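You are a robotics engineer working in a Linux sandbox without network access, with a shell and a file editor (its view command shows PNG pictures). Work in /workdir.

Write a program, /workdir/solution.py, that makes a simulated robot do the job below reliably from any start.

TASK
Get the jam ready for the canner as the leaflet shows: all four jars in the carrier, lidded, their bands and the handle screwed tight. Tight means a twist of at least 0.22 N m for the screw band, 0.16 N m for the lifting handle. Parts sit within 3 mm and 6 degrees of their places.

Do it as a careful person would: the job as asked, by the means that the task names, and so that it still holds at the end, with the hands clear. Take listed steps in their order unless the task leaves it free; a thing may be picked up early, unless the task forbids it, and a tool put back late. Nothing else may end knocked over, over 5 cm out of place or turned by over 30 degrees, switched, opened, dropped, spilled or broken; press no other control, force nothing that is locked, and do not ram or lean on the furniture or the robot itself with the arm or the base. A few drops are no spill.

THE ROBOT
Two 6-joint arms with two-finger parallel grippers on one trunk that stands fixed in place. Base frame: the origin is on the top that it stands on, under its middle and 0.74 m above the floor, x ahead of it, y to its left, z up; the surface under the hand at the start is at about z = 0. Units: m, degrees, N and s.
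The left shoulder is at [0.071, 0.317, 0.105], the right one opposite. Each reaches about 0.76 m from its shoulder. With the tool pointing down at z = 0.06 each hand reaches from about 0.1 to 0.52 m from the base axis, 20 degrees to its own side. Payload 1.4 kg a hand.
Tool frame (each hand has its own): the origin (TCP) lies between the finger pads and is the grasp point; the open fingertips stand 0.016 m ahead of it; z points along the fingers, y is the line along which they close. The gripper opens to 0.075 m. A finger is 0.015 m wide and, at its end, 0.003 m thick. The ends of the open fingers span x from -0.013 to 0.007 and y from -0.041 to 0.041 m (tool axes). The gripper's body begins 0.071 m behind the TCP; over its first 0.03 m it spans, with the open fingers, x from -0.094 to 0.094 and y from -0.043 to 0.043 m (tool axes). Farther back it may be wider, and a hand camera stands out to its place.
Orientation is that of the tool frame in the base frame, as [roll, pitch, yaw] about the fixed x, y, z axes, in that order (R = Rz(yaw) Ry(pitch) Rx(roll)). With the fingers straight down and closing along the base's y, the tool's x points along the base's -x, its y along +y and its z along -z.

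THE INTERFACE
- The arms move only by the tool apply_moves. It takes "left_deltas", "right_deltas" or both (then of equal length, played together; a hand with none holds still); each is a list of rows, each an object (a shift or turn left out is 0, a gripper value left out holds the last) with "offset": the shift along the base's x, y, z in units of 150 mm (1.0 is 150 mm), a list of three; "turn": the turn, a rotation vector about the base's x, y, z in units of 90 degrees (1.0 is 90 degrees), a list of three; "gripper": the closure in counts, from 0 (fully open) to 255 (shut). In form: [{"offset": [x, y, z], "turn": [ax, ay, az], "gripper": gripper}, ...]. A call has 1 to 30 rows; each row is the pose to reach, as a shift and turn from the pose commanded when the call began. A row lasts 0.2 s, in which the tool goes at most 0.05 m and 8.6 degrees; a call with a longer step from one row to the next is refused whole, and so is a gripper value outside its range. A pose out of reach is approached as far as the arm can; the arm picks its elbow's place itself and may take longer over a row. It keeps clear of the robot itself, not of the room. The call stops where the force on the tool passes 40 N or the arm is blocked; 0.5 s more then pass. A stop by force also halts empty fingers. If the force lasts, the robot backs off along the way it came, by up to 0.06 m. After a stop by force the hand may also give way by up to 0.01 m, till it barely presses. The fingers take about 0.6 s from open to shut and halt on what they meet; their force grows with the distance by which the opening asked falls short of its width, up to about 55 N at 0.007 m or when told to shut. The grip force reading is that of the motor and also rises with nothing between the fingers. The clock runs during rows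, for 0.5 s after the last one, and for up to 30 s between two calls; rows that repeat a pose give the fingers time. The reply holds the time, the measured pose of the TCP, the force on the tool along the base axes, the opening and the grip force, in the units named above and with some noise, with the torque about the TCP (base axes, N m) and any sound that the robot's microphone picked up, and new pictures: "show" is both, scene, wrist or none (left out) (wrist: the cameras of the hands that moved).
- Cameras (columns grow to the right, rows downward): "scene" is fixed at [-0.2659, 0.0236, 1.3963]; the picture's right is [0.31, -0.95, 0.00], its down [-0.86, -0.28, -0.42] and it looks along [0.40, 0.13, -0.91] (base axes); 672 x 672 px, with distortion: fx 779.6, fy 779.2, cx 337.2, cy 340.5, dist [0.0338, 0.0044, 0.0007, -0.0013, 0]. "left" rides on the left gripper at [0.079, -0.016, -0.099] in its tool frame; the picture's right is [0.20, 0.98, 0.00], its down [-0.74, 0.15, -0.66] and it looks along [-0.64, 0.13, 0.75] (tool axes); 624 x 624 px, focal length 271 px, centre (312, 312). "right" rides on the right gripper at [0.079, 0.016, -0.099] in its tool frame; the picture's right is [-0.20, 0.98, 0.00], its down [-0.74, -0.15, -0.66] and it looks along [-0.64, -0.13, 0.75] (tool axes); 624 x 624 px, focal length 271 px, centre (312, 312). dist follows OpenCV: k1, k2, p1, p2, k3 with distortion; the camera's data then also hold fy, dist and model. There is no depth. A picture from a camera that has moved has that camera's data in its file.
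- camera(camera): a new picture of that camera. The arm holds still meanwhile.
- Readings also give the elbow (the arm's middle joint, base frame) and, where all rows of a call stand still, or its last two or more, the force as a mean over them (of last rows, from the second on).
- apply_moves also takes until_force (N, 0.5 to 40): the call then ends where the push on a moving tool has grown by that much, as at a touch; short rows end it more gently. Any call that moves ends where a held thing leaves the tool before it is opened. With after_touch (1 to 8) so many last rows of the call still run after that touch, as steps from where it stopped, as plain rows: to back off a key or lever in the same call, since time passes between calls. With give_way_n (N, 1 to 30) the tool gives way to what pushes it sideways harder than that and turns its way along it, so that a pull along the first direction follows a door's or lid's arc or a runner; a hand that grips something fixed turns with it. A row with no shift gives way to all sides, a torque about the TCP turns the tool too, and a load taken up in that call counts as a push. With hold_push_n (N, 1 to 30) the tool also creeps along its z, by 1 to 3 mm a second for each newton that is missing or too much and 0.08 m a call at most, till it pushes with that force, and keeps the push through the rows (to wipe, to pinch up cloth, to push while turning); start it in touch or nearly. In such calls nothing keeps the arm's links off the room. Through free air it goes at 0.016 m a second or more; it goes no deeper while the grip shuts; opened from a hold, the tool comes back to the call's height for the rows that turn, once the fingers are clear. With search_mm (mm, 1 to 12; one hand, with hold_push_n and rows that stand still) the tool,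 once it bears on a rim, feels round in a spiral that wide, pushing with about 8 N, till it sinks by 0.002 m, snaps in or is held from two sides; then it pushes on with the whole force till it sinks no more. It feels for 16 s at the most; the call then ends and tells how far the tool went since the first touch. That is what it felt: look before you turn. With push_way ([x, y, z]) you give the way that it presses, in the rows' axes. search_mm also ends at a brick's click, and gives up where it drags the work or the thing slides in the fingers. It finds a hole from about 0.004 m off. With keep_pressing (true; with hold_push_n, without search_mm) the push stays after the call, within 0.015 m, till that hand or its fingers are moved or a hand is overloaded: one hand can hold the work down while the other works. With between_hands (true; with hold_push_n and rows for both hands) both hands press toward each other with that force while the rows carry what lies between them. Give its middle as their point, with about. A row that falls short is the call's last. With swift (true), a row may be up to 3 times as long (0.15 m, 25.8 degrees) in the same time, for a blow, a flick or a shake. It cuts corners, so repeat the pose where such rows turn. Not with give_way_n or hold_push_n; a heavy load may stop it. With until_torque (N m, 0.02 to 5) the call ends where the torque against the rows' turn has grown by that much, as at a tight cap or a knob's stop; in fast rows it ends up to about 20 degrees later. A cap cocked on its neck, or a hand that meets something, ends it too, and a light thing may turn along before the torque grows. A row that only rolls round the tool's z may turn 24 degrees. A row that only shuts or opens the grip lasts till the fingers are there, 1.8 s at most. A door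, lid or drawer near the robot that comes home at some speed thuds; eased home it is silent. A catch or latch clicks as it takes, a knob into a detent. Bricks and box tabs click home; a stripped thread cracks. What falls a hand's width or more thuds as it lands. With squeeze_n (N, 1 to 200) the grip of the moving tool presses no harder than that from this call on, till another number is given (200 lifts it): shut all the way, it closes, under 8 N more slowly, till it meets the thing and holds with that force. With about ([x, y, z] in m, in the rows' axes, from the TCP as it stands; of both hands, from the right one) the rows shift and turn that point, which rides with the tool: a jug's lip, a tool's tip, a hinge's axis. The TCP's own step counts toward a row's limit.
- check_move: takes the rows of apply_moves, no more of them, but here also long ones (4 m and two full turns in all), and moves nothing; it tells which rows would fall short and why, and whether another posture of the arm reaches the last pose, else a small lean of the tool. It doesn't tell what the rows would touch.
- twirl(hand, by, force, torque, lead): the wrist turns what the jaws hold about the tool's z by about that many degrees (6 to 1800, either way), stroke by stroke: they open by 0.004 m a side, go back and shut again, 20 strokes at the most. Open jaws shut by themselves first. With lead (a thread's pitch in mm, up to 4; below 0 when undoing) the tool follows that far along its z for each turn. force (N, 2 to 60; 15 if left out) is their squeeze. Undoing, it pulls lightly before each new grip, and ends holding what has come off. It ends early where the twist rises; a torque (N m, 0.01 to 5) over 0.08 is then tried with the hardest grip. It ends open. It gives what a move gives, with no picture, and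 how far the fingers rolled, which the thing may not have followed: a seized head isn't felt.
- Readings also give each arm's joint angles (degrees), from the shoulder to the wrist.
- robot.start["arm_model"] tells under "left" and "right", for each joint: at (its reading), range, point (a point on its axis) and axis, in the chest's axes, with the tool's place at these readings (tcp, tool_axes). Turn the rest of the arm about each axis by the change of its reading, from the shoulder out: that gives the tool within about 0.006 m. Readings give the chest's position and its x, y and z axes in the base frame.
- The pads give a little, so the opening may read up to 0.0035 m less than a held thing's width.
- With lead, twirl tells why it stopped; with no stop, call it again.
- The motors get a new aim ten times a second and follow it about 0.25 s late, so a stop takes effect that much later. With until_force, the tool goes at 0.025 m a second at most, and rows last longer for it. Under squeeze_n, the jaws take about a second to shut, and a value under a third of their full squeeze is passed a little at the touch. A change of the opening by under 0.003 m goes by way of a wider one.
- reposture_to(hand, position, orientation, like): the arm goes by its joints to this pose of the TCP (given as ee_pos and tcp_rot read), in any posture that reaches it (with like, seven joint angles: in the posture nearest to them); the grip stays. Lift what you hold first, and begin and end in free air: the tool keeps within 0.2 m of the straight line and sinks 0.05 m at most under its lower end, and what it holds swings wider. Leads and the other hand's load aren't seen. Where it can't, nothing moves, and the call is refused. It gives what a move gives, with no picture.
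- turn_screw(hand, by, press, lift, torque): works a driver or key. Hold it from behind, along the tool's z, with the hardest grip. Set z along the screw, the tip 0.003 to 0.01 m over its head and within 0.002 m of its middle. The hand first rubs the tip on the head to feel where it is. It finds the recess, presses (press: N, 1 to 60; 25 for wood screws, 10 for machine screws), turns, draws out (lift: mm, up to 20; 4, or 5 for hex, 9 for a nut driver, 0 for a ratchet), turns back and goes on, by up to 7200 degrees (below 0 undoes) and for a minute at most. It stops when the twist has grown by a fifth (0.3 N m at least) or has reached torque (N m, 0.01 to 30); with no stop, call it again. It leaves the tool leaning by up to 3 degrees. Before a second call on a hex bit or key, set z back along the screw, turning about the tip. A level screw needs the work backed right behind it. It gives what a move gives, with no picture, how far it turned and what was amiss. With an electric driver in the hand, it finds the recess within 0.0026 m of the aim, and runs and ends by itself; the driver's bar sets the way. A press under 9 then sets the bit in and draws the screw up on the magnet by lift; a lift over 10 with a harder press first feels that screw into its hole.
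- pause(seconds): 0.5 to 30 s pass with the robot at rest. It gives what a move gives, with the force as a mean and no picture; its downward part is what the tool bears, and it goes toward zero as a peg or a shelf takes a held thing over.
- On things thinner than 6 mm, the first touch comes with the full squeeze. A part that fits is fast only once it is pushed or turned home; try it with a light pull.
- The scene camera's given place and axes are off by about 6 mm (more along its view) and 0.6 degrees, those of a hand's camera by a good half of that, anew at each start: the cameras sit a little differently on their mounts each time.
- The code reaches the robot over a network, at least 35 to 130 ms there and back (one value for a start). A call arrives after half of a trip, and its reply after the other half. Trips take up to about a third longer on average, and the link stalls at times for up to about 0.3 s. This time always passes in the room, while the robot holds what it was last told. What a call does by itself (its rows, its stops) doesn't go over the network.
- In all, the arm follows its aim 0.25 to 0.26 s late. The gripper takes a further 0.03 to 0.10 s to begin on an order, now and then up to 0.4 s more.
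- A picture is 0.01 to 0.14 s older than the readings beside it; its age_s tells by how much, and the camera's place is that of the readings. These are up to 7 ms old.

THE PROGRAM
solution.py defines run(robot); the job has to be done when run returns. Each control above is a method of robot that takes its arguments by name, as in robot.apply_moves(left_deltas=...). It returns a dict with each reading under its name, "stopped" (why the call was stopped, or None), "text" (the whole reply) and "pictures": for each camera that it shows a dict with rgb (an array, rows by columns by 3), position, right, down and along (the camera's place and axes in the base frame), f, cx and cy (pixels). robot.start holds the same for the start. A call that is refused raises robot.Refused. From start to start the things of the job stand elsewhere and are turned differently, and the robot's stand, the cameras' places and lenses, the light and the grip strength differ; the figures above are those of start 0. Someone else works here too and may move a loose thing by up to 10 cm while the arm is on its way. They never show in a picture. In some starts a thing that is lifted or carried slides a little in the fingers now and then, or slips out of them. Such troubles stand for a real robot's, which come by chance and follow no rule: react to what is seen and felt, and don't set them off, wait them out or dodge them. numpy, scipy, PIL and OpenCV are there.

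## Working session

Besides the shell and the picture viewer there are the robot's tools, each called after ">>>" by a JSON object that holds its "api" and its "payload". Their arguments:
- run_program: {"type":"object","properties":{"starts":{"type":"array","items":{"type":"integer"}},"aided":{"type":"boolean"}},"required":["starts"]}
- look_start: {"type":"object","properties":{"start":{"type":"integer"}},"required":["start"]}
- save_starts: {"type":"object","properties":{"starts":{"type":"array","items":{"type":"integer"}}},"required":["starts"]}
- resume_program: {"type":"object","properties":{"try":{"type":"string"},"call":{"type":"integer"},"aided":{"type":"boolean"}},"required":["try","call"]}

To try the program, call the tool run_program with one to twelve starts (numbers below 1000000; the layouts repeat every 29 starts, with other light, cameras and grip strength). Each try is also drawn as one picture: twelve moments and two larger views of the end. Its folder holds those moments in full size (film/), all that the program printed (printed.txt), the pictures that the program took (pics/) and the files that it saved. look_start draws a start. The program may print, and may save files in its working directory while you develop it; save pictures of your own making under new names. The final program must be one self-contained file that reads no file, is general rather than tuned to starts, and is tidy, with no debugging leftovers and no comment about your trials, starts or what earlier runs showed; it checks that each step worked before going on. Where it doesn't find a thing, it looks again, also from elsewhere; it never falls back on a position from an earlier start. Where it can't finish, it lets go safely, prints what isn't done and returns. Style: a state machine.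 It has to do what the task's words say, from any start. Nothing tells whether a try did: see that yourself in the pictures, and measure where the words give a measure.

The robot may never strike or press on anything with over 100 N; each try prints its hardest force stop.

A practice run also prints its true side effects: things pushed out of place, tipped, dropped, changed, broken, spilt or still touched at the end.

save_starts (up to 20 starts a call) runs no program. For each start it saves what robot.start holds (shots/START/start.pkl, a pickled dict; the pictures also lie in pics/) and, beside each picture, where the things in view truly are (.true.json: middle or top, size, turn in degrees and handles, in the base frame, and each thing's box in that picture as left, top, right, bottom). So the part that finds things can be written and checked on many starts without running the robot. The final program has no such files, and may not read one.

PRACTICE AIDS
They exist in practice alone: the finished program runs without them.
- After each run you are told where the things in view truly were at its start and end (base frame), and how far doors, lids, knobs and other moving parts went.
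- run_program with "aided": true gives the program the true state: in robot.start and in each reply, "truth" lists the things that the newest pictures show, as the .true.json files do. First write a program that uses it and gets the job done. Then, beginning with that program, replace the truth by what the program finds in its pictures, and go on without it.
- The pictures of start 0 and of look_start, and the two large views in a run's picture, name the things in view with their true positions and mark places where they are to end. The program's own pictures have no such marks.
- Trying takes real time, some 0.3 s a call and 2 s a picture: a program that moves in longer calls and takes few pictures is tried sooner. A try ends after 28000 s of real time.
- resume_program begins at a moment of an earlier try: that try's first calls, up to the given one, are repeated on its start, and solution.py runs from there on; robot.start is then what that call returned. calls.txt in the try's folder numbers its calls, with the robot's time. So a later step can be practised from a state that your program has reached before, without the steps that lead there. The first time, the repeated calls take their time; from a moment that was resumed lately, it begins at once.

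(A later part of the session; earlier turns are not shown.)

```bash
cd /workdir/dev; cat s/f_job.py; cat dbg.py; cat x.py
```

```text
# ---------------------------------------------------------------- the job

SEATING_TWIST = 0.13
MOST_TROUBLES = 20


class Job:
    """The state machine: each state is a method that returns the next one."""

    def __init__(self, robot):
        self.robot, self.world = robot, World(robot)
        self.planner = Planner(self.world)
        self.errand, self.active = None, None
        self.troubles = self.surveys = self.given_up = 0

    def run(self):
        state = self.start
        while state:
            try:
                state = state()
            except (Trouble, self.robot.Refused) as trouble:
                print(f"{state.__name__}: {trouble}")
                self.troubles += 1
                self.planner.liked_roll = rad([0, 50, -50][self.troubles % 3])
                state = self.recover if self.troubles <= MOST_TROUBLES else self.report

    # -- moving and looking

    def travel(self, arm, stance, **options):
        """Go to a stance by a clear route; the other arm makes way first."""
        world = self.world
        if self.active not in (None, arm):
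            self.park()
        self.active = arm
        way = self.planner.route(arm, stance_of(arm, *arm.pose()), stance, world.held and (world.held, *world.in_hand()))
        if way is None:
            raise Trouble(f"no clear route for the {arm.name} arm")
        world.belief.loosen(arm.errors[6:9], [0.0004] * 3)
        return arm.follow(arm.joints(*way), **options)

    def park(self):
        self.travel(self.active, np.array([0.25, rad(65) * self.active.side, 0.24, 0, rad(25)]))
        self.active = None

    def observe(self, arm, reply):
        view = View(arm, reply["pictures"][arm.name])
        self.world.find_carrier(view)
        if self.world.carrier_seen_in and not self.world.held:
            self.world.map_table(view)
        return view

    def look_from(self, arm, stance):
        return self.observe(arm, self.travel(arm, stance, hold=3, show="wrist"))

    def lookouts(self, roll):
        """Stances from which the two hands see the whole table."""
        for arm in sorted(self.world.arms, key=lambda arm: arm is not self.active):
            for radius, angle in ((0.2, -60), (0.55, -45), (0.55, 0), (0.2, 0), (0.2, 60), (0.55, 45)):
                yield arm, self.planner.lookout(arm, arm.base + polar(radius, rad(angle) * arm.side), roll, height=0.25)

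    def pose_for(self, foot):
        """The tool's pose that has the held part upright with its foot there."""
        offset, turn = self.world.in_hand()
        axes = about(2, self.errand.place_heading) @ turn.T
        return foot - axes @ offset, axes

    def holds(self, arm, kind):
        return abs(arm.width - 2 * kind.radius + 0.001) < 0.004

    # -- states: finding things

    def start(self):
        for arm in self.world.arms:
            position, _ = arm.pose()
            arm.line(at(position, 0.21), attitude(bearing(position - arm.base), rad(25)))
        for self.active in self.world.arms:
            self.park()
        return self.seek_carrier

    def seek_carrier(self):
        for roll in rad([0, 50, -50]):
            for arm, stance in self.lookouts(roll):
                self.world.find_carrier(View(arm, self.travel(arm, stance, hold=3, show="wrist")["pictures"][arm.name]))
                if self.world.carrier_seen_in:
                    return self.calibrate
        print("The carrier is nowhere to be seen.")
        return self.finish

    def calibrate(self):
        """Each hand looks at the carrier from several sides, which shows the errors of its arm."""
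        for arm in sorted(self.world.arms, key=lambda arm: span(self.world.centre() - arm.base)):
            for roll, lean in ((0, None), (65, None), (0, rad(34)), (-65, None), (0, rad(9))):
                reply = self.travel(arm, self.planner.lookout(arm, self.world.centre(), rad(roll), lean), hold=3, show="wrist")
                self.world.find_carrier(View(arm, reply["pictures"][arm.name]))
        if not self.world.dots_seen_in:
            raise Trouble("the carrier's dots weren't made out")
        return self.survey

    def survey(self):
        """Look the table over; while parts are missing, again from other sides."""
        for roll in rad([0, 55, -55]):
            for arm, stance in self.lookouts(roll):
                self.look_from(arm, stance)
                if self.surveys and not self.world.missing():
                    return self.choose
            self.surveys += 1
            self.world.find_leaflet()
            if not self.world.missing():
                break
        self.given_up = self.world.missing()
        return self.choose

    def choose(self):
        kind = next((kind for kind in PARTS if self.world.empty_seats(kind)), None)
        if kind is None:
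            return self.finish
        if self.world.missing() > self.given_up:
            return self.survey
        self.errand = self.planner.errand(kind)
        if self.errand is None:
            print(f"No {kind.name} is in sight and within reach.")
            return self.finish
        return self.approach

    # -- states: one errand

    def approach(self):
        """Go over the part and look, go lower and look again: it may have been moved."""
        errand, world = self.errand, self.world
        arm, thing, kind = errand.arm, errand.thing, errand.thing.kind
        planned = world.foot(thing)
        arm.open(opening(kind))
        for low in (False, True):
            position, axes = grip_pose(kind, world.foot(thing) + UP * clear_of(kind), errand.pick_heading, errand.lean)
            world.belief.loosen(thing.index, [0.003, 0.003])
            if low:
                view = self.observe(arm, arm.line(position, axes, hold=3, show="wrist"))
            else:
                view = self.look_from(arm, raised(arm, stance_of(arm, position, axes), max(0.165, position[2] + 0.04)))
            if thing.seen_in is not view:
                world.forget(thing)
                if world.missing() > self.given_up:
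                    raise Trouble(f"the {kind.name} isn't where it was")
                return self.choose
            if span(world.foot(thing) - planned) > 0.012 or not self.planner.can_grip(errand):
                return self.choose
        return self.grasp

    def grasp(self):
        errand, world = self.errand, self.world
        arm, kind = errand.arm, errand.thing.kind
        position, axes = grip_pose(kind, world.foot(errand.thing), errand.pick_heading, errand.lean)
        arm.settle(position + UP * clear_of(kind), axes, (0.002, 0.002, 0.005))
        arm.line(position, axes, step=0.008)
        arm.settle(position, axes, (0.0012, 0.0012, 0.0015))
        arm.shut(kind.squeeze)
        if not self.holds(arm, kind):
            raise Trouble(f"the jaws didn't close on the {kind.name}")
        world.take(arm, errand.thing)
        reply = arm.line(position + UP * LIFT, axes, step=0.005, wrench=[0, 0, kind.weight, 0, 0, 0], hold=3, show="wrist")
        world.find_held(View(arm, reply["pictures"][arm.name]))
        return self.carry

    def carry(self):
        errand, arm = self.errand, self.errand.arm
        view = self.look_from(arm, stance_of(arm, *self.pose_for(self.planner.target(errand) + UP * errand.hover())))
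        if not self.holds(arm, self.world.held):
            raise Trouble(f"the {self.world.held.name} has left the hand")
        self.world.find_held(view)
        return self.place

    def place(self):
        errand, world = self.errand, self.world
        arm, kind, target = errand.arm, world.held, self.planner.target(errand)
        above = self.pose_for(target + UP * (errand.hover() - 0.007))
        arm.line(*above, step=0.004)
        arm.settle(*above, (0.0007, 0.0007, 0.003) if errand.spot is None else (0.003,) * 3)
        arm.line(*self.pose_for(target + UP * (errand.hover() - 0.013)), step=0.003, hold=0)
        arm.line(*self.pose_for(target - UP * 0.001), step=0.003, rows=3, wrench=[0, 0, -3, 0, 0, 0])
        short = world.carried(*arm.pose())[0][2] - target[2]
        if errand.spot is None and short > max(0.0025, (kind.entry - kind.rest) / 4):
            errand.attempts += 1
            if errand.attempts > 3:
                raise Trouble(f"the {kind.name} doesn't go home")
            arm.line(*self.pose_for(target + UP * errand.hover()), step=0.005, wrench=[0, 0, kind.weight, 0, 0, 0])
            return self.carry
        return self.screw if errand.stroke else self.release

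    def turn(self, heading, turned, press=0.0, side=0.0, rows=1, pace=rad(5)):
        """Turn the hand about the seated part's axis, pressing down and toward the carrier's middle."""
        errand, arm, kind = self.errand, self.errand.arm, self.errand.thing.kind
        foot = at(self.planner.target(errand), max(kind.rest - kind.thread.pitch * turned / rad(360), kind.home))
        headings = np.linspace(errand.place_heading, heading, max(int(abs(heading - errand.place_heading) / pace) + 1, rows) + 1)[1:]
        position, axes = grip_pose(kind, foot, headings, errand.lean)
        errand.place_heading = heading
        arm.follow(arm.joints(position, axes), self.planner.wrench(kind, foot, axes[-1], press, side), hold=0)
        return arm.moment[2]

    def screw(self):
        """Stroke by stroke till the part seats, then a last twist with a firm press."""
        errand, arm, kind = self.errand, self.errand.arm, self.errand.thing.kind
        (first, last), way = errand.stroke, kind.thread
        turned, needed, seated = 0.0, (kind.rest - kind.home) / kind.thread.pitch * rad(360), False
        self.turn(first, 0, press=3)
        while True:
            arm.shut(200)
            if not self.holds(arm, kind):
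                raise Trouble(f"the jaws didn't close on the {kind.name}")
            push = (way.final_press, way.final_side) if seated else (way.press, 0)
            self.turn(errand.place_heading, turned, *push, rows=5)
            while errand.place_heading > last + rad(1):
                step = min(rad(10) if seated else way.step, errand.place_heading - last)
                turned += step
                twist = self.turn(errand.place_heading - step, turned, *push, pace=rad(3 if seated else 5))
                if seated and twist > way.tight:
                    self.turn(errand.place_heading, turned, rows=5)
                    return self.release
                if not seated and twist > SEATING_TWIST and turned > needed / 2:
                    seated, push = True, (way.final_press, way.final_side)
                    self.turn(errand.place_heading, turned, *push, rows=5)
            self.turn(errand.place_heading, turned, rows=5)
            if turned > needed + rad(500):
                raise Trouble(f"the {kind.name} doesn't get tight")
            arm.open(opening(kind))
            self.turn(first, turned, pace=rad(7))

    def release(self):
        errand, world = self.errand, self.world
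        arm, kind = errand.arm, errand.thing.kind
        position, axes = arm.pose()
        arm.line(position, axes, rows=2, wrench=np.zeros(6))
        arm.open(opening(kind))
        world.held = None
        if errand.spot is None:
            world.seated[kind].add(errand.seat)
        stance = raised(arm, stance_of(arm, position, axes), position[2] + clear_of(kind) + 0.015)
        self.view = self.observe(arm, arm.line(*pose_of(arm, stance), step=0.01, hold=3, show="wrist"))
        return self.check if errand.spot is None else self.choose

    def check(self):
        errand, kind = self.errand, self.errand.thing.kind
        self.measured = self.view.measure(kind, at(self.planner.target(errand), kind.home))
        return self.choose

    # -- states: when something is amiss, and the end

    def recover(self):
        arm, world = self.active, self.world
        if world.held and self.holds(arm, world.held):
            return self.report
        world.held = None
        return self.choose

    def finish(self):
        if self.active:
            self.park()
        return self.report

    def report(self):
        left = [f"{len(self.world.empty_seats(kind))} {kind.name}(s)" for kind in PARTS if self.world.empty_seats(kind)]
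        print("Not in place: " + ", ".join(left) if left else "The jam is ready for the canner.")


def run(robot):
    Job(robot).run()


# ================= debugging tail (development only)
import pickle,builtins,traceback,base64,zlib,os,time as _time,copy
np.set_printoptions(precision=1,suppress=True,linewidth=220)
_out=open('out.txt','w');_log=[];_T={};_G={'calls':0,'time':0,'views':[],'last':None}
def dp(*a): builtins.print(*a,file=_out,flush=True)
def print(*a): builtins.print(*a);dp('!!',*a)
TN={'jar carrier':CARRIER,'jam jar':JAR,'jar lid':LID,'screw band':BAND,'lifting handle':HANDLE}
def tr(kind,p):
    c=[t for t in (_G['last'] or {}).get('truth',[]) if TN.get(t['name']) is kind]
    if not c: return None
    t=min(c,key=lambda t:span(np.array(t['centre'])-p));f=np.array(t['centre'])-UP*{CARRIER:.013,JAR:.035,LID:.0075,BAND:.0105,HANDLE:.062}[kind]
    return (f,t['tilt'],t['yaw']) if span(f-p)<.06 else None
class Spy:
    def __init__(s,r): s.r=r;s.Refused=r.Refused;s.start=r.start
    def __getattr__(s,n):
        def f(**k):
            _G['calls']+=1;o=getattr(s.r,n)(**k)
            if 'time' in o and 'left_ee_pos' in o: _G['time']=o['time']
            if o.get('pictures'): _G['last']=o
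            _log.append((n,k,{x:v for x,v in o.items() if x!='pictures'}))
            ex=[l for l in o['text'].split('\n') if l.strip() and not l.startswith(('left_','right_','chest','time','left joints','right joints','truth','picture'))]
            if ex: dp('    text',_G['calls'],ex)
            return o
        return f
_V=View.__init__
def _vi(s,arm,pic):
    _V(s,arm,pic);_G['views'].append(dict(call=_G['calls'],hand=arm.name,q=s.q,width=arm.width,jpg=cv2.imencode('.png',pic['rgb'][:440])[1] if KEEP else None,f=pic['f'],truth=_G['last'].get('truth'),x=arm.belief.x.copy(),state=_G.get('state'),mount=arm.mount,table=arm.table_colour,job=_G['info']()))
View.__init__=_vi
def truth_seat(kind,n,W):
    c=tr(CARRIER,W.centre())
    if c is None: return None
    S=[at(c[0],0)+polar(0 if kind is HANDLE else .066,rad(c[2]+45+90*k)) for k in range(4)]
    return min(S,key=lambda s:span(s-W.seat(kind,n)))
def snap(job,state):
    W=job.world;keep=[(t,t.seen_in) for t in W.loose];j=copy.copy(job)
    class P(pickle.Pickler):
        def persistent_id(s,o): return 'robot' if isinstance(o,Spy) else 'view' if isinstance(o,View) else ('kind',o.name) if isinstance(o,Kind) else ('cls',o.__name__) if isinstance(o,type) and o.__name__ in('Job','World','Arm','Belief','Planner','Errand','Thing') else None
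    import io;b=io.BytesIO();P(b).dump(job)
    open(f"snap_{_G['calls']:04d}_{state}.b64",'w').write(base64.b64encode(zlib.compress(b.getvalue())).decode())
def unsnap(s,robot):
    class U(pickle.Unpickler):
        def persistent_load(s,p): return robot if p=='robot' else 'view' if p=='view' else globals()[p[1]] if p[0]=='cls' else globals()[p[1].upper()]
    import io;return U(io.BytesIO(zlib.decompress(base64.b64decode(s)))).load()
def wrap_state(name):
    f=getattr(Job,name)
    def g(s):
        _G['state']=name;W=s.world
        if name in('choose','screw','carry'): snap(s,name)
        if STOP and STOP(s,name): return None
        n=f(s);e=s.errand;m=''
        try:
            if name=='calibrate' or name=='survey':
                for a in W.arms:
                    x=W.belief.x[a.errors];sd=np.sqrt(np.diag(W.belief.cov)[a.errors]);m+=f'\n   {a.name[0]} {deg(x[:6])} {x[6:12]*1e3} sd {deg(sd[:6])} {sd[6:12]*1e3}'
                m+=f'\n   missing {W.missing()} n {len(W.loose)} C {W.centre()*1e3} leaflet {W.leaflet and (W.leaflet[0]*1e3,deg(W.leaflet[1]))}'
            elif name=='choose' and e and n==s.approach:
                f0=W.foot(e.thing);t=s.planner.target(e);a=e.arm
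                m=f'=== {e.thing.kind.name} {a.name} lean {deg(e.lean):.0f} from {f0[:2]*1e3} r{span(f0-a.base)*1e3:.0f} roll {deg(e.pick_heading-bearing(f0-a.base)):.0f} to {e.seat} {t[:2]*1e3} r{span(t-a.base)*1e3:.0f} roll {deg(e.place_heading-bearing(t-a.base)):.0f} stroke {e.stroke and deg(np.array(e.stroke)-bearing(t-a.base))} cost {e.cost:.1f}'
            elif name=='approach':
                t=tr(e.thing.kind,W.foot(e.thing));m=f'seen-true {t and (W.foot(e.thing)-t[0])*1e3}'
            elif name in('grasp','carry') and W.held:
                p,R=W.carried(*e.arm.pose());t=tr(W.held,p);g=W.belief.x[W.grip]
                m=f'w {e.arm.width} grip {g[:3]*1e3} tilt {deg(g[3:5]-[0,e.lean])} sd {np.sqrt(np.diag(W.belief.cov)[W.grip[:3]])*1e3} held {_G.get("held")}'
                if t:
                    if name=='carry' and e.seat is not None and (S:=truth_seat(W.held,e.seat,W)) is not None: m+=f' REL {((p-W.seat(W.held,e.seat))-(t[0]-S))*1e3} dots {W.dots_seen_in is _G["view"]} car {W.carrier_seen_in is _G["view"]}'
                    else: m+=f' abs {(p-t[0])*1e3}'
                    m+=f' truetilt {t[1]}'
            elif name=='place' and W.held:
                m=f'off {(W.carried(*e.arm.pose())[0]-s.planner.target(e))*1e3} F {e.arm.force} -> {n.__name__}'
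            elif name=='check':
                k=e.thing.kind;p=at(s.planner.target(e),k.home);t=tr(k,p);S=truth_seat(k,e.seat,W);M=getattr(s,'measured',None)
                m=f'measured {M and (M[0]*1e3,round(float(deg(M[1])),1))} true {t and S is not None and ((t[0]-at(S,k.home))*1e3,t[1])}'
        except Exception: m=traceback.format_exc()
        dp(f"[{_G['calls']} {_G['time']:.0f}s] {name}",m)
        return n
    g.__name__=name;setattr(Job,name,g)
for _n in ('start seek_carrier calibrate survey choose approach grasp carry place screw release check recover finish '+MORE).split(): wrap_state(_n)
_fh=World.find_held
def _fh2(s,v): _G['view']=v;r=_fh(s,v);_G['held']=r;return r
World.find_held=_fh2
_turn=Job.turn
def _turn2(s,heading,turned,press=0,side=0,**k):
    r=_turn(s,heading,turned,press,side,**k);a=s.errand.arm;K=s.errand.thing.kind
    if VERB and press: 
        p,R=a.pose();dp(f'     turn {deg(turned):.0f} N{press}/{side} M {r:.2f} F {a.force} at {(p+R[:,2]*K.pad-UP*K.grip_height-s.planner.target(s.errand))*1e3} lean {deg(heading_and_lean(R)[1]-s.errand.lean):.1f} {deg(R[2,1]):.1f} hd {deg(wrap(heading_and_lean(R)[0]-heading)):.1f}')
    return r
Job.turn=_turn2
_settle=Arm.settle
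def _settle2(s,p,R,w):
    c=_G['calls'];e0=(s.pose()[0]-p)*1e3;_settle(s,p,R,w)
    if VERB or _G['calls']-c>3: dp('     settle',e0,'->',(s.pose()[0]-p)*1e3,deg(rotvec(s.pose()[1]@R.T)),_G['calls']-c)
Arm.settle=_settle2
def run(robot):
    spy=Spy(robot);_G['last']=robot.start
    try:
        if SNAP:
            job=unsnap(SNAP,spy);first=getattr(job,FIRST);job.start=first
            for a in job.world.arms: a.read(robot.start)
        else: job=Job(spy)
        _G['info']=lambda:(job.errand and job.errand.thing.kind.name,job.errand and job.errand.seat,job.world.held and job.world.held.name)
        if HOOK: HOOK(job)
        job.run()
    except Exception: dp(traceback.format_exc());raise
    finally: pickle.dump((_log,_G['views']),open('log.pkl','wb'));dp('END calls',_G['calls'],'time',_G['time'],'cpu',_time.process_time())
VERB=True
```

```bash
cd /workdir/dev; cat s/c_view.py s/d_world.py
```

```text
# ---------------------------------------------------------------- seeing

CELL = 0.004
GRID = vector(*np.meshgrid(np.arange(-0.04, 0.8, CELL), np.arange(-0.9, 0.9, CELL), indexing="ij"), 0)
SIDES = polar(1, np.arange(48) * np.pi / 24)[:, :2]
EDGE_SPREAD = 0.35


def finger_corners(width, side):
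    """The corners of one finger, in tool axes."""
    return np.array([[x, side * (width / 2 + y), z] for x, z, thickness in
                     ((0.007, 0.016, 0.004), (-0.009, 0.016, 0.004), (0.008, -0.071, 0.025), (-0.094, -0.071, 0.012))
                     for y in (0, thickness)])


def smooth(cells, size):
    return cv2.GaussianBlur(cells, (0, 0), size / CELL)


@dataclass
class Marks:
    """Points of a thing, and for each a line in the picture on which it was seen."""
    points: np.ndarray
    normals: np.ndarray
    offsets: np.ndarray
    noise: float
    on_outline: bool


class View:
    """One picture of a hand camera, with its colours taken against that of the table."""

    def __init__(self, arm, picture):
        self.arm, self.q = arm, arm.q + arm.slack
        arm.belief.reset(arm.jitter, np.zeros(6), [0.0004] * 3 + [0.0015] * 3)
        self.focal, self.centre = picture["f"], np.array([picture["cx"], picture["cy"]]) - 0.5
        rgb = cv2.GaussianBlur(picture["rgb"].astype(np.float32), (0, 0), 0.7) + 4
        red, green, blue = rgb[::4, ::4].reshape(-1, 3).T
        teal = (green > 1.2 * red) & (blue > 1.15 * red) & (green > 60)
        if teal.mean() > 0.03:
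            arm.table_colour = np.array([np.median(channel[teal]) for channel in (red, green, blue)], np.float32)
        self.rgb = rgb / arm.table_colour * np.float32([0.72, 1, 0.98])
        self.clear = self.past_the_hand()
        red, bright, blue = np.moveaxis(np.log(rgb / arm.table_colour), -1, 0)
        red, blue = red - bright, blue - bright
        grey = (red > 0.2) & (red < 0.47) & (abs(blue) < 0.17)
        colours = {"table": (red < 0.19) & (abs(blue) < 0.1) & (bright > -0.9), "red": (red > 0.47) & (blue > -0.22),
                   "gold": (red < 0.55) & (blue < -0.15), "wood": (red > 0.5) & (blue < -0.22),
                   "grey": grey & (bright > -0.6), "white": grey & (bright > 0.1),
                   "black": (red > 0.08) & (red < 0.5) & (abs(blue) < 0.2) & (bright < -0.3)}
        self.colours = {name: np.float32(mask) * self.clear for name, mask in colours.items()}

    def past_the_hand(self):
        """The pixels that the hand doesn't hide."""
        clear = np.zeros(self.rgb.shape[:2], np.uint8)
        body = self.project(np.array([[0.008, 0.0, -0.064]]), self.arm.mount)[0, 1]
        clear[2:int(body), 2:-2] = 1
        for side in (1, -1):
            hull = cv2.convexHull(np.int32(self.project(finger_corners(self.arm.width, side), self.arm.mount)))
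            cv2.fillConvexPoly(clear, hull, 0)
            cv2.polylines(clear, [hull], True, 0, 12)
        return np.float32(clear)

    def tool(self, x):
        position, axes = self.arm.pose(self.q, x)
        return position + x[..., self.arm.jitter[:3]], rot(x[..., self.arm.jitter[3:]]) @ axes

    def camera(self, x=None):
        x = self.arm.belief.x if x is None else x
        (position, axes), errors, (offset, turn) = self.tool(x), x[..., self.arm.errors], self.arm.mount
        return position + apply(axes, offset + errors[..., 9:12]), axes @ rot(errors[..., 12:15]) @ turn

    def project(self, points, camera=None):
        origin, axes = camera or self.camera()
        local = (points - origin[..., None, :]) @ axes
        return local[..., :2] / np.maximum(local[..., 2:], 1e-3) * self.focal + self.centre

    @staticmethod
    def sample(image, pixels):
        return cv2.remap(image, np.float32(np.clip(pixels, -9, 9999)), None, cv2.INTER_LINEAR)

    def from_above(self, image, height):
        """An image laid out over GRID, as if all that it shows were at that height."""
        return self.sample(image, self.project(GRID + UP * height))

    def share(self, image, point, radius):
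        """The mean of an image over a level disc."""
        disc = point + polar(radius * np.sqrt([[0.1], [0.3], [0.5], [0.7], [0.9]]), np.arange(12) * np.pi / 6)
        return self.sample(image, self.project(disc)).mean()

    def hints(self, kind):
        """Places on the table where the picture has a patch of this kind's colour and size."""
        mask = np.uint8(self.colours[kind.colour])
        cv2.drawContours(mask, cv2.findContours(mask, cv2.RETR_EXTERNAL, cv2.CHAIN_APPROX_SIMPLE)[0], -1, 1, cv2.FILLED)
        cells = np.mean([self.from_above(np.float32(mask), height) for _, height in kind.rings], 0)
        middle = smooth(cells, 0.55 * kind.radius)
        score = middle - smooth(cells, 1.3 * kind.radius)
        peaks = (score == cv2.dilate(score, np.ones((9, 9)))) & (middle > 0.3) & (score > 0.1)
        return GRID[peaks][np.argsort(-score[peaks])]

    def trace(self, kind, foot, axes=np.eye(3), reach=0.3):
        """Follow the outline of a thing that is about there.

        Gives its marks and the share of the whole outline that was seen against its backdrop, or None.
        """
        rings = np.vstack([polar(radius, np.arange(96) * np.pi / 48, height) for radius, height in kind.rings])
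        pixels = self.project(foot + rings @ axes.T)
        outermost = (pixels @ SIDES.T).argmax(0)
        points, pixels = rings[outermost], pixels[outermost]
        size = np.ptp(pixels, axis=0).min() / 2
        if not 5 < size < 260:
            return None
        channel = self.rgb @ np.float32(kind.contrast)
        shape = np.c_[SIDES, np.ones(len(SIDES))]
        for steps in (int(np.clip(reach * size, 4, 14)), 3):
            along = np.arange(-2 * steps - 4, 2 * steps + 5)
            rays = pixels[:, None] + along[:, None] * SIDES[:, None]
            values = self.sample(channel, rays)
            drop = (np.roll(values, 1, 1) - np.roll(values, -1, 1)) * (self.sample(self.clear, rays) > 0.99)
            drop[:, [0, -1]] = 0
            moves = np.array(list(product(range(-steps, steps + 1), range(-steps, steps + 1),
                                          range(-steps // 2, steps // 2 + 1))))
            columns = np.int32(np.round(moves @ shape.T)) - along[0]
            move = moves[np.clip(drop, 0, 0.2)[np.arange(len(SIDES)), columns].sum(1).argmax()]
            ways = shape @ move
            pixels = pixels + move[:2] + move[2] * SIDES
        peak = np.where(abs(along - ways[:, None]) < 2.2, drop, -1).argmax(1).clip(1, len(along) - 2)
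        before, top, after = (drop[np.arange(len(SIDES)), peak + k] for k in (-1, 0, 1))
        found = (top > 0.05) & (top >= np.maximum(before, after)) & (before != 0) & (after != 0)
        gaps = along[peak] + (after - before) / np.maximum(2 * (2 * top - before - after), 1e-6) - ways
        shape = np.c_[shape, SIDES[:, 0] * SIDES[:, 1], SIDES[:, 0] ** 2 - SIDES[:, 1] ** 2]
        for limit in (1.2, 0.8):
            if found.sum() < 12:
                return None
            found &= abs(gaps - shape @ np.linalg.lstsq(shape[found], gaps[found], rcond=0.05)[0]) < limit
        pixels = pixels + gaps[:, None] * SIDES
        behind = sum(self.sample(self.colours[name], (pixels + 4 * SIDES)[None])[0] for name in kind.backdrop)
        return Marks(points[found], SIDES[found], (pixels * SIDES).sum(1)[found], 0.7, True), (found & (behind > 0.5)).mean()

    def collar(self, foot, axes):
        """The mark of the bright collar between socket and shaft, of a handle that is about there; or None."""
        facing = bearing(axes.T @ (self.camera()[0] - foot))
        shifts = np.array(list(product(np.arange(-16, 16.1, 0.5), repeat=2)))

        def steps(*sides):
            first, second = (self.sample(self.rgb[..., 0], self.project(foot + side.reshape(-1, 3) @ axes.T) + shifts[:, None])
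                             for side in sides)
            return np.tanh(4 * np.log(first / second))

        arc, flanks = facing + rad(np.arange(-60, 61, 15)), facing + rad([[-90], [90]])
        rims = np.minimum(steps(polar(0.0063, arc, 0.022), polar(0.007, arc, 0.0195)).mean(1),
                          steps(polar(0.0047, arc, 0.0233), polar(0.0035, arc, 0.0255)).mean(1))
        radii, heights = np.repeat([0.007, 0.004], 6), np.r_[np.linspace(0.008, 0.02, 6), np.linspace(0.03, 0.05, 6)]
        scores = rims + 2 * abs(steps(polar(radii - 0.0006, flanks, heights), polar(radii + 0.0006, flanks, heights))).mean(1)
        if rims[scores.argmax()] < 0.25:
            return None
        middle = np.array([[0, 0, 0.022]] * 2)
        return Marks(middle, np.eye(2), self.project(foot + middle @ axes.T)[0] + shifts[scores.argmax()], 0.6, False)

    def misses(self, marks, foot, axes, camera, spread):
        """How far the marks of a thing at this pose lie off their lines; its outline seems wider by `spread` pixels."""
        pixels = self.project(foot[..., None, :] + marks.points @ undo(axes), camera)
        return ((pixels * marks.normals).sum(-1) + spread * marks.on_outline - marks.offsets) / marks.noise

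    def measure(self, kind, foot):
        """How far a thing is shifted and tilted from standing at that place, or None if it isn't seen."""
        traced = self.trace(kind, foot)
        if traced is None or len(traced[0].points) < 20:
            return None
        fit, camera, middle = Belief(), self.camera(), UP * kind.grip_height
        index = fit.add(np.zeros(7), np.r_[[0.005] * 3, rad([5, 5, 0]), EDGE_SPREAD])
        fit.update(index, lambda x: self.misses(traced[0], foot + middle + x[:, :3] - rot(x[:, 3:6]) @ middle,
                                                rot(x[:, 3:6]), camera, x[:, 6:]))
        return fit.x[:3], norm(fit.x[3:5])

    def spots(self):
        """The middles of small dark spots."""
        grey = self.rgb.mean(2)
        dark = 1 - grey / cv2.morphologyEx(grey, cv2.MORPH_CLOSE, cv2.getStructuringElement(cv2.MORPH_ELLIPSE, (23, 23)))
        _, labels, stats, _ = cv2.connectedComponentsWithStats(np.uint8((dark > 0.3) * self.clear))
        middles = []
        for label, (x, y, width, height, area) in enumerate(stats):
            if 4 < area < 300 and area > 0.55 * width * height and max(width, height) < 2.5 * min(width, height):
                box = np.s_[y - 2:y + height + 2, x - 2:x + width + 2]
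                spot = np.uint8(labels[box] == label)
                weights = np.clip(dark[box] / (dark[box] * spot).max() - 0.2, 0, 0.6) * cv2.dilate(spot, np.ones((3, 3)))
                sums = cv2.moments(weights)
                middles.append((sums["m10"] / sums["m00"] + x - 2, sums["m01"] / sums["m00"] + y - 2))
        return np.array(middles).reshape(-1, 2)


# ---------------------------------------------------------------- what stands where

@dataclass(eq=False)
class Thing:
    """A loose part on the table."""
    kind: Kind
    index: np.ndarray
    clearest: float = 0.0
    seen_in: View = None


class World:
    """The map of the table, kept up to date from the pictures."""

    def __init__(self, robot):
        self.belief = Belief()
        self.arms = [Arm(robot, name, self.belief) for name in ("left", "right")]
        self.carrier = self.belief.add(np.zeros(3), [1.0, 1.0, 1.0])   # x, y and turn
        self.grip = self.belief.add(np.zeros(6), np.zeros(6))          # the held part's place and turn in the hand
        self.spread = self.belief.add([0.0], [0.0])
        self.carrier_seen_in = self.dots_seen_in = self.held = self.leaflet = None
        self.loose, self.seated = [], {kind: set() for kind in PARTS}
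        self.bare, self.paper = np.zeros(GRID.shape[:2], bool), np.zeros(GRID.shape[:2], bool)

    def foot(self, thing):
        return at(self.belief.x[thing.index], 0)

    def centre(self):
        return at(self.belief.x[self.carrier], 0)

    def seat(self, kind, number):
        """The point on the table under a part's place on the carrier."""
        turn = self.belief.x[self.carrier[2]] + (2 * number + 1) * np.pi / 4
        return self.centre() + polar(0 if kind is HANDLE else POCKET_CIRCLE, turn)

    def empty_seats(self, kind):
        return [number for number in range(1 if kind is HANDLE else 4) if number not in self.seated[kind]]

    def missing(self):
        """How many parts are neither seated nor known on the table."""
        return sum(max(len(self.empty_seats(kind)) - len(self.parts(kind)), 0) for kind in PARTS)

    def parts(self, kind):
        return [thing for thing in self.loose if thing.kind is kind]

    def forget(self, thing):
        self.loose = [other for other in self.loose if other is not thing]

    def fit(self, view, marks, index, pose):
        """Take in the marks of a thing whose pose(states) rests on the states at index."""
        self.belief.reset(self.spread, 0.0, EDGE_SPREAD)
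        return self.belief.update(np.r_[view.arm.errors, view.arm.jitter, self.spread, index],
                                  lambda x: view.misses(marks, *pose(x), view.camera(x), x[:, self.spread]), gate=5)

    def fit_standing(self, view, marks, index):
        return self.fit(view, marks, index, lambda x: (at(x[:, index], 0), np.eye(3)))

    def find_carrier(self, view):
        """By its dots if they are about where they were; else by its outline first."""
        spots = view.spots()
        if self.dots_seen_in and self.fit_dots(view, self.match_dots(view, spots, np.zeros(1), 12)[0], 3):
            return
        known = [self.centre()] if self.carrier_seen_in else []
        traces = [(*traced, foot) for foot in known + list(view.hints(CARRIER)) if (traced := view.trace(CARRIER, foot))]
        if not traces:
            return
        marks, share, foot = max(traces, key=lambda trace: trace[1])
        if not (known and share > 0.25 and self.fit_standing(view, marks, self.carrier[:2])):
            if share < 0.5:
                return
            self.belief.reset(self.carrier, np.r_[foot[:2], self.belief.x[self.carrier[2]]], [0.05, 0.05, 1.0])
            self.fit_standing(view, marks, self.carrier[:2])
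            self.dots_seen_in = None
        self.carrier_seen_in = view
        marks, change = self.match_dots(view, spots, rad(np.arange(-45, 45, 0.5)), 3)
        if len(marks.points) >= 2 * 5:
            self.belief.reset(self.carrier[2:], self.belief.x[self.carrier[2]] + change, rad(30))
            self.fit_dots(view, marks, 5)

    def match_dots(self, view, spots, changes, reach):
        """Lay the pattern over the spots, turned by one of the changes and shifted by up to `reach` pixels."""
        pattern = self.centre() + DOTS @ undo(about(2, self.belief.x[self.carrier[2]] + changes))
        ways = np.vstack([spots, [-99, -99]]) - view.project(pattern)[:, :, None]
        trials = np.vstack([np.argwhere(norm(ways, axis=-1) < reach), [0, 0, -1]])
        gaps = norm(ways[trials[:, 0]] - ways[tuple(trials.T)][:, None, None], axis=-1)[..., :-1]
        best = np.clip(1 - gaps.min(-1, initial=9) / 4, 0, 1).sum(1).argmax()
        dots, matches = np.nonzero(gaps[best] < 3)
        return (Marks(np.repeat(DOTS[dots], 2, 0), np.tile(np.eye(2), (len(dots), 1)), spots[matches].ravel(), 0.3, False),
                changes[trials[best, 0]])

    def fit_dots(self, view, marks, fewest):
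        if len(marks.points) < 2 * fewest or not self.fit(
                view, marks, self.carrier, lambda x: (at(x[:, self.carrier], 0), about(2, x[:, self.carrier[2]]))):
            return False
        self.dots_seen_in = self.carrier_seen_in = view
        return True

    def find_parts(self, view, kind):
        known, taken = self.parts(kind), []
        places = [foot for foot in [*map(self.foot, known), *view.hints(kind)]
                  if norm(foot - view.camera()[0]) < 0.5 and span(foot - self.centre()) > CARRIER.radius
                  and min(span(foot), *(span(foot - arm.base) for arm in self.arms)) > 0.07]
        traces = [(*traced, foot) for foot in places if (traced := view.trace(kind, foot))]
        for marks, share, foot in sorted(traces, key=lambda trace: -trace[1]):
            if share < 0.42 or any(span(foot - other) < 0.055 for other in taken):
                continue
            taken.append(foot)
            marks.noise += 12 * (1 - share) ** 2
            thing = next((thing for thing in known if span(self.foot(thing) - foot) < 0.055), None)
            if thing is None or not self.fit_standing(view, marks, thing.index):
                index = self.belief.add(foot[:2], [0.03, 0.03]) if share > (0.7 if thing else 0.55) else None
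                if index is None or not self.fit_standing(view, marks, index):
                    continue
                if thing is None:
                    thing = Thing(kind, index)
                    self.loose.append(thing)
                thing.index = index
            thing.clearest, thing.seen_in = max(thing.clearest, share), view

    def map_table(self, view):
        """Note the parts in view, drop those whose place is seen empty, and note where the table is bare."""
        for kind in PARTS:
            self.find_parts(view, kind)
        origin, table = view.camera()[0], view.colours["table"]
        self.loose = [thing for thing in self.loose if thing.seen_in is view or norm(self.foot(thing) - origin) > 0.45
                      or view.share(table, self.foot(thing) + UP * thing.kind.grip_height, 0.7 * thing.kind.radius) < 0.8]
        near = norm(GRID - origin, axis=-1) < 0.55
        self.bare |= near & (view.from_above(table, 0) > 0.9)
        self.paper |= near & (view.from_above(view.colours["grey"], 0) > 0.9)

    def find_leaflet(self):
        """Fit the leaflet's lower edge: paper behind it, bare table before it and at both ends."""
        signs = np.float32(self.paper & ~self.bare) - self.bare
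        offsets = CELL * vector(*np.meshgrid(np.arange(-30, 31), np.arange(-66, 67), indexing="ij"), 0)
        best = 0.3
        for turn in rad(np.arange(-25, 26, 2.5)):
            depth, along, _ = np.moveaxis(offsets @ about(2, turn), -1, 0)
            strip = (abs(depth) < 0.025) & (abs(along) < LEAFLET_WIDTH / 2 + 0.04)
            pattern = np.float32(strip * np.where((depth > 0) & (abs(along) < LEAFLET_WIDTH / 2), 1, -1))
            score = cv2.filter2D(signs, -1, pattern, borderType=cv2.BORDER_CONSTANT) / strip.sum() * (GRID[..., 0] > 0.35)
            if score.max() > best:
                best, self.leaflet = score.max(), (GRID.reshape(-1, 3)[score.argmax()], turn)

    def take(self, arm, thing):
        """The arm's jaws have closed on this part."""
        position, axes = arm.pose()
        point = axes.T @ (self.foot(thing) + UP * thing.kind.grip_height - position) * [1, 0, 1]
        self.belief.reset(self.grip, np.r_[point, 0, heading_and_lean(axes)[1], 0],
                          np.r_[0.0012, 0.0003, 0.0012, rad([0.2, 0.4, 0])])
        self.held = thing.kind
        self.forget(thing)

    def in_hand(self, x=None):
        """The held part's foot and axes in the tool's frame."""
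        grip = (self.belief.x if x is None else x)[..., self.grip]
        axes = about(0, grip[..., 3]) @ DOWN @ about(1, grip[..., 4])
        return grip[..., :3] - axes[..., 2] * self.held.grip_height, axes

    def carried(self, position, axes, x=None):
        foot, turn = self.in_hand(x)
        return position + apply(axes, foot), axes @ turn

    def find_held(self, view):
        """See how the held part sits in the hand; if not as thought, it has slid."""
        for slide, reach in ((0.0004, 0.1), (0.005, 0.35)):
            self.belief.loosen(self.grip, [slide, 0, slide, 0, 15 * slide, 0])
            traced = view.trace(self.held, *self.carried(*view.tool(self.belief.x)), reach)
            if traced and len(traced[0].points) >= 18 and self.fit(view, traced[0], self.grip,
                                                                   lambda x: self.carried(*view.tool(x), x)):
                return True
        return False

    def posts(self, but=None):
        """What stands about, save at one place, as upright cylinders: x, y, radius and height."""
        posts = [(*self.foot(thing)[:2], thing.kind.radius, thing.kind.height) for thing in self.loose]
        posts += [(*self.seat(kind, number)[:2], kind.radius, kind.home + kind.height)
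                  for kind in PARTS for number in self.seated[kind]]
        posts = [post for post in posts if but is None or span(np.array(post[:2]) - but[:2]) > 0.01]
        return np.array(posts + [(0, 0, 0.065, 1), (*self.centre()[:2], CARRIER.radius, POCKET_TOP)])
```

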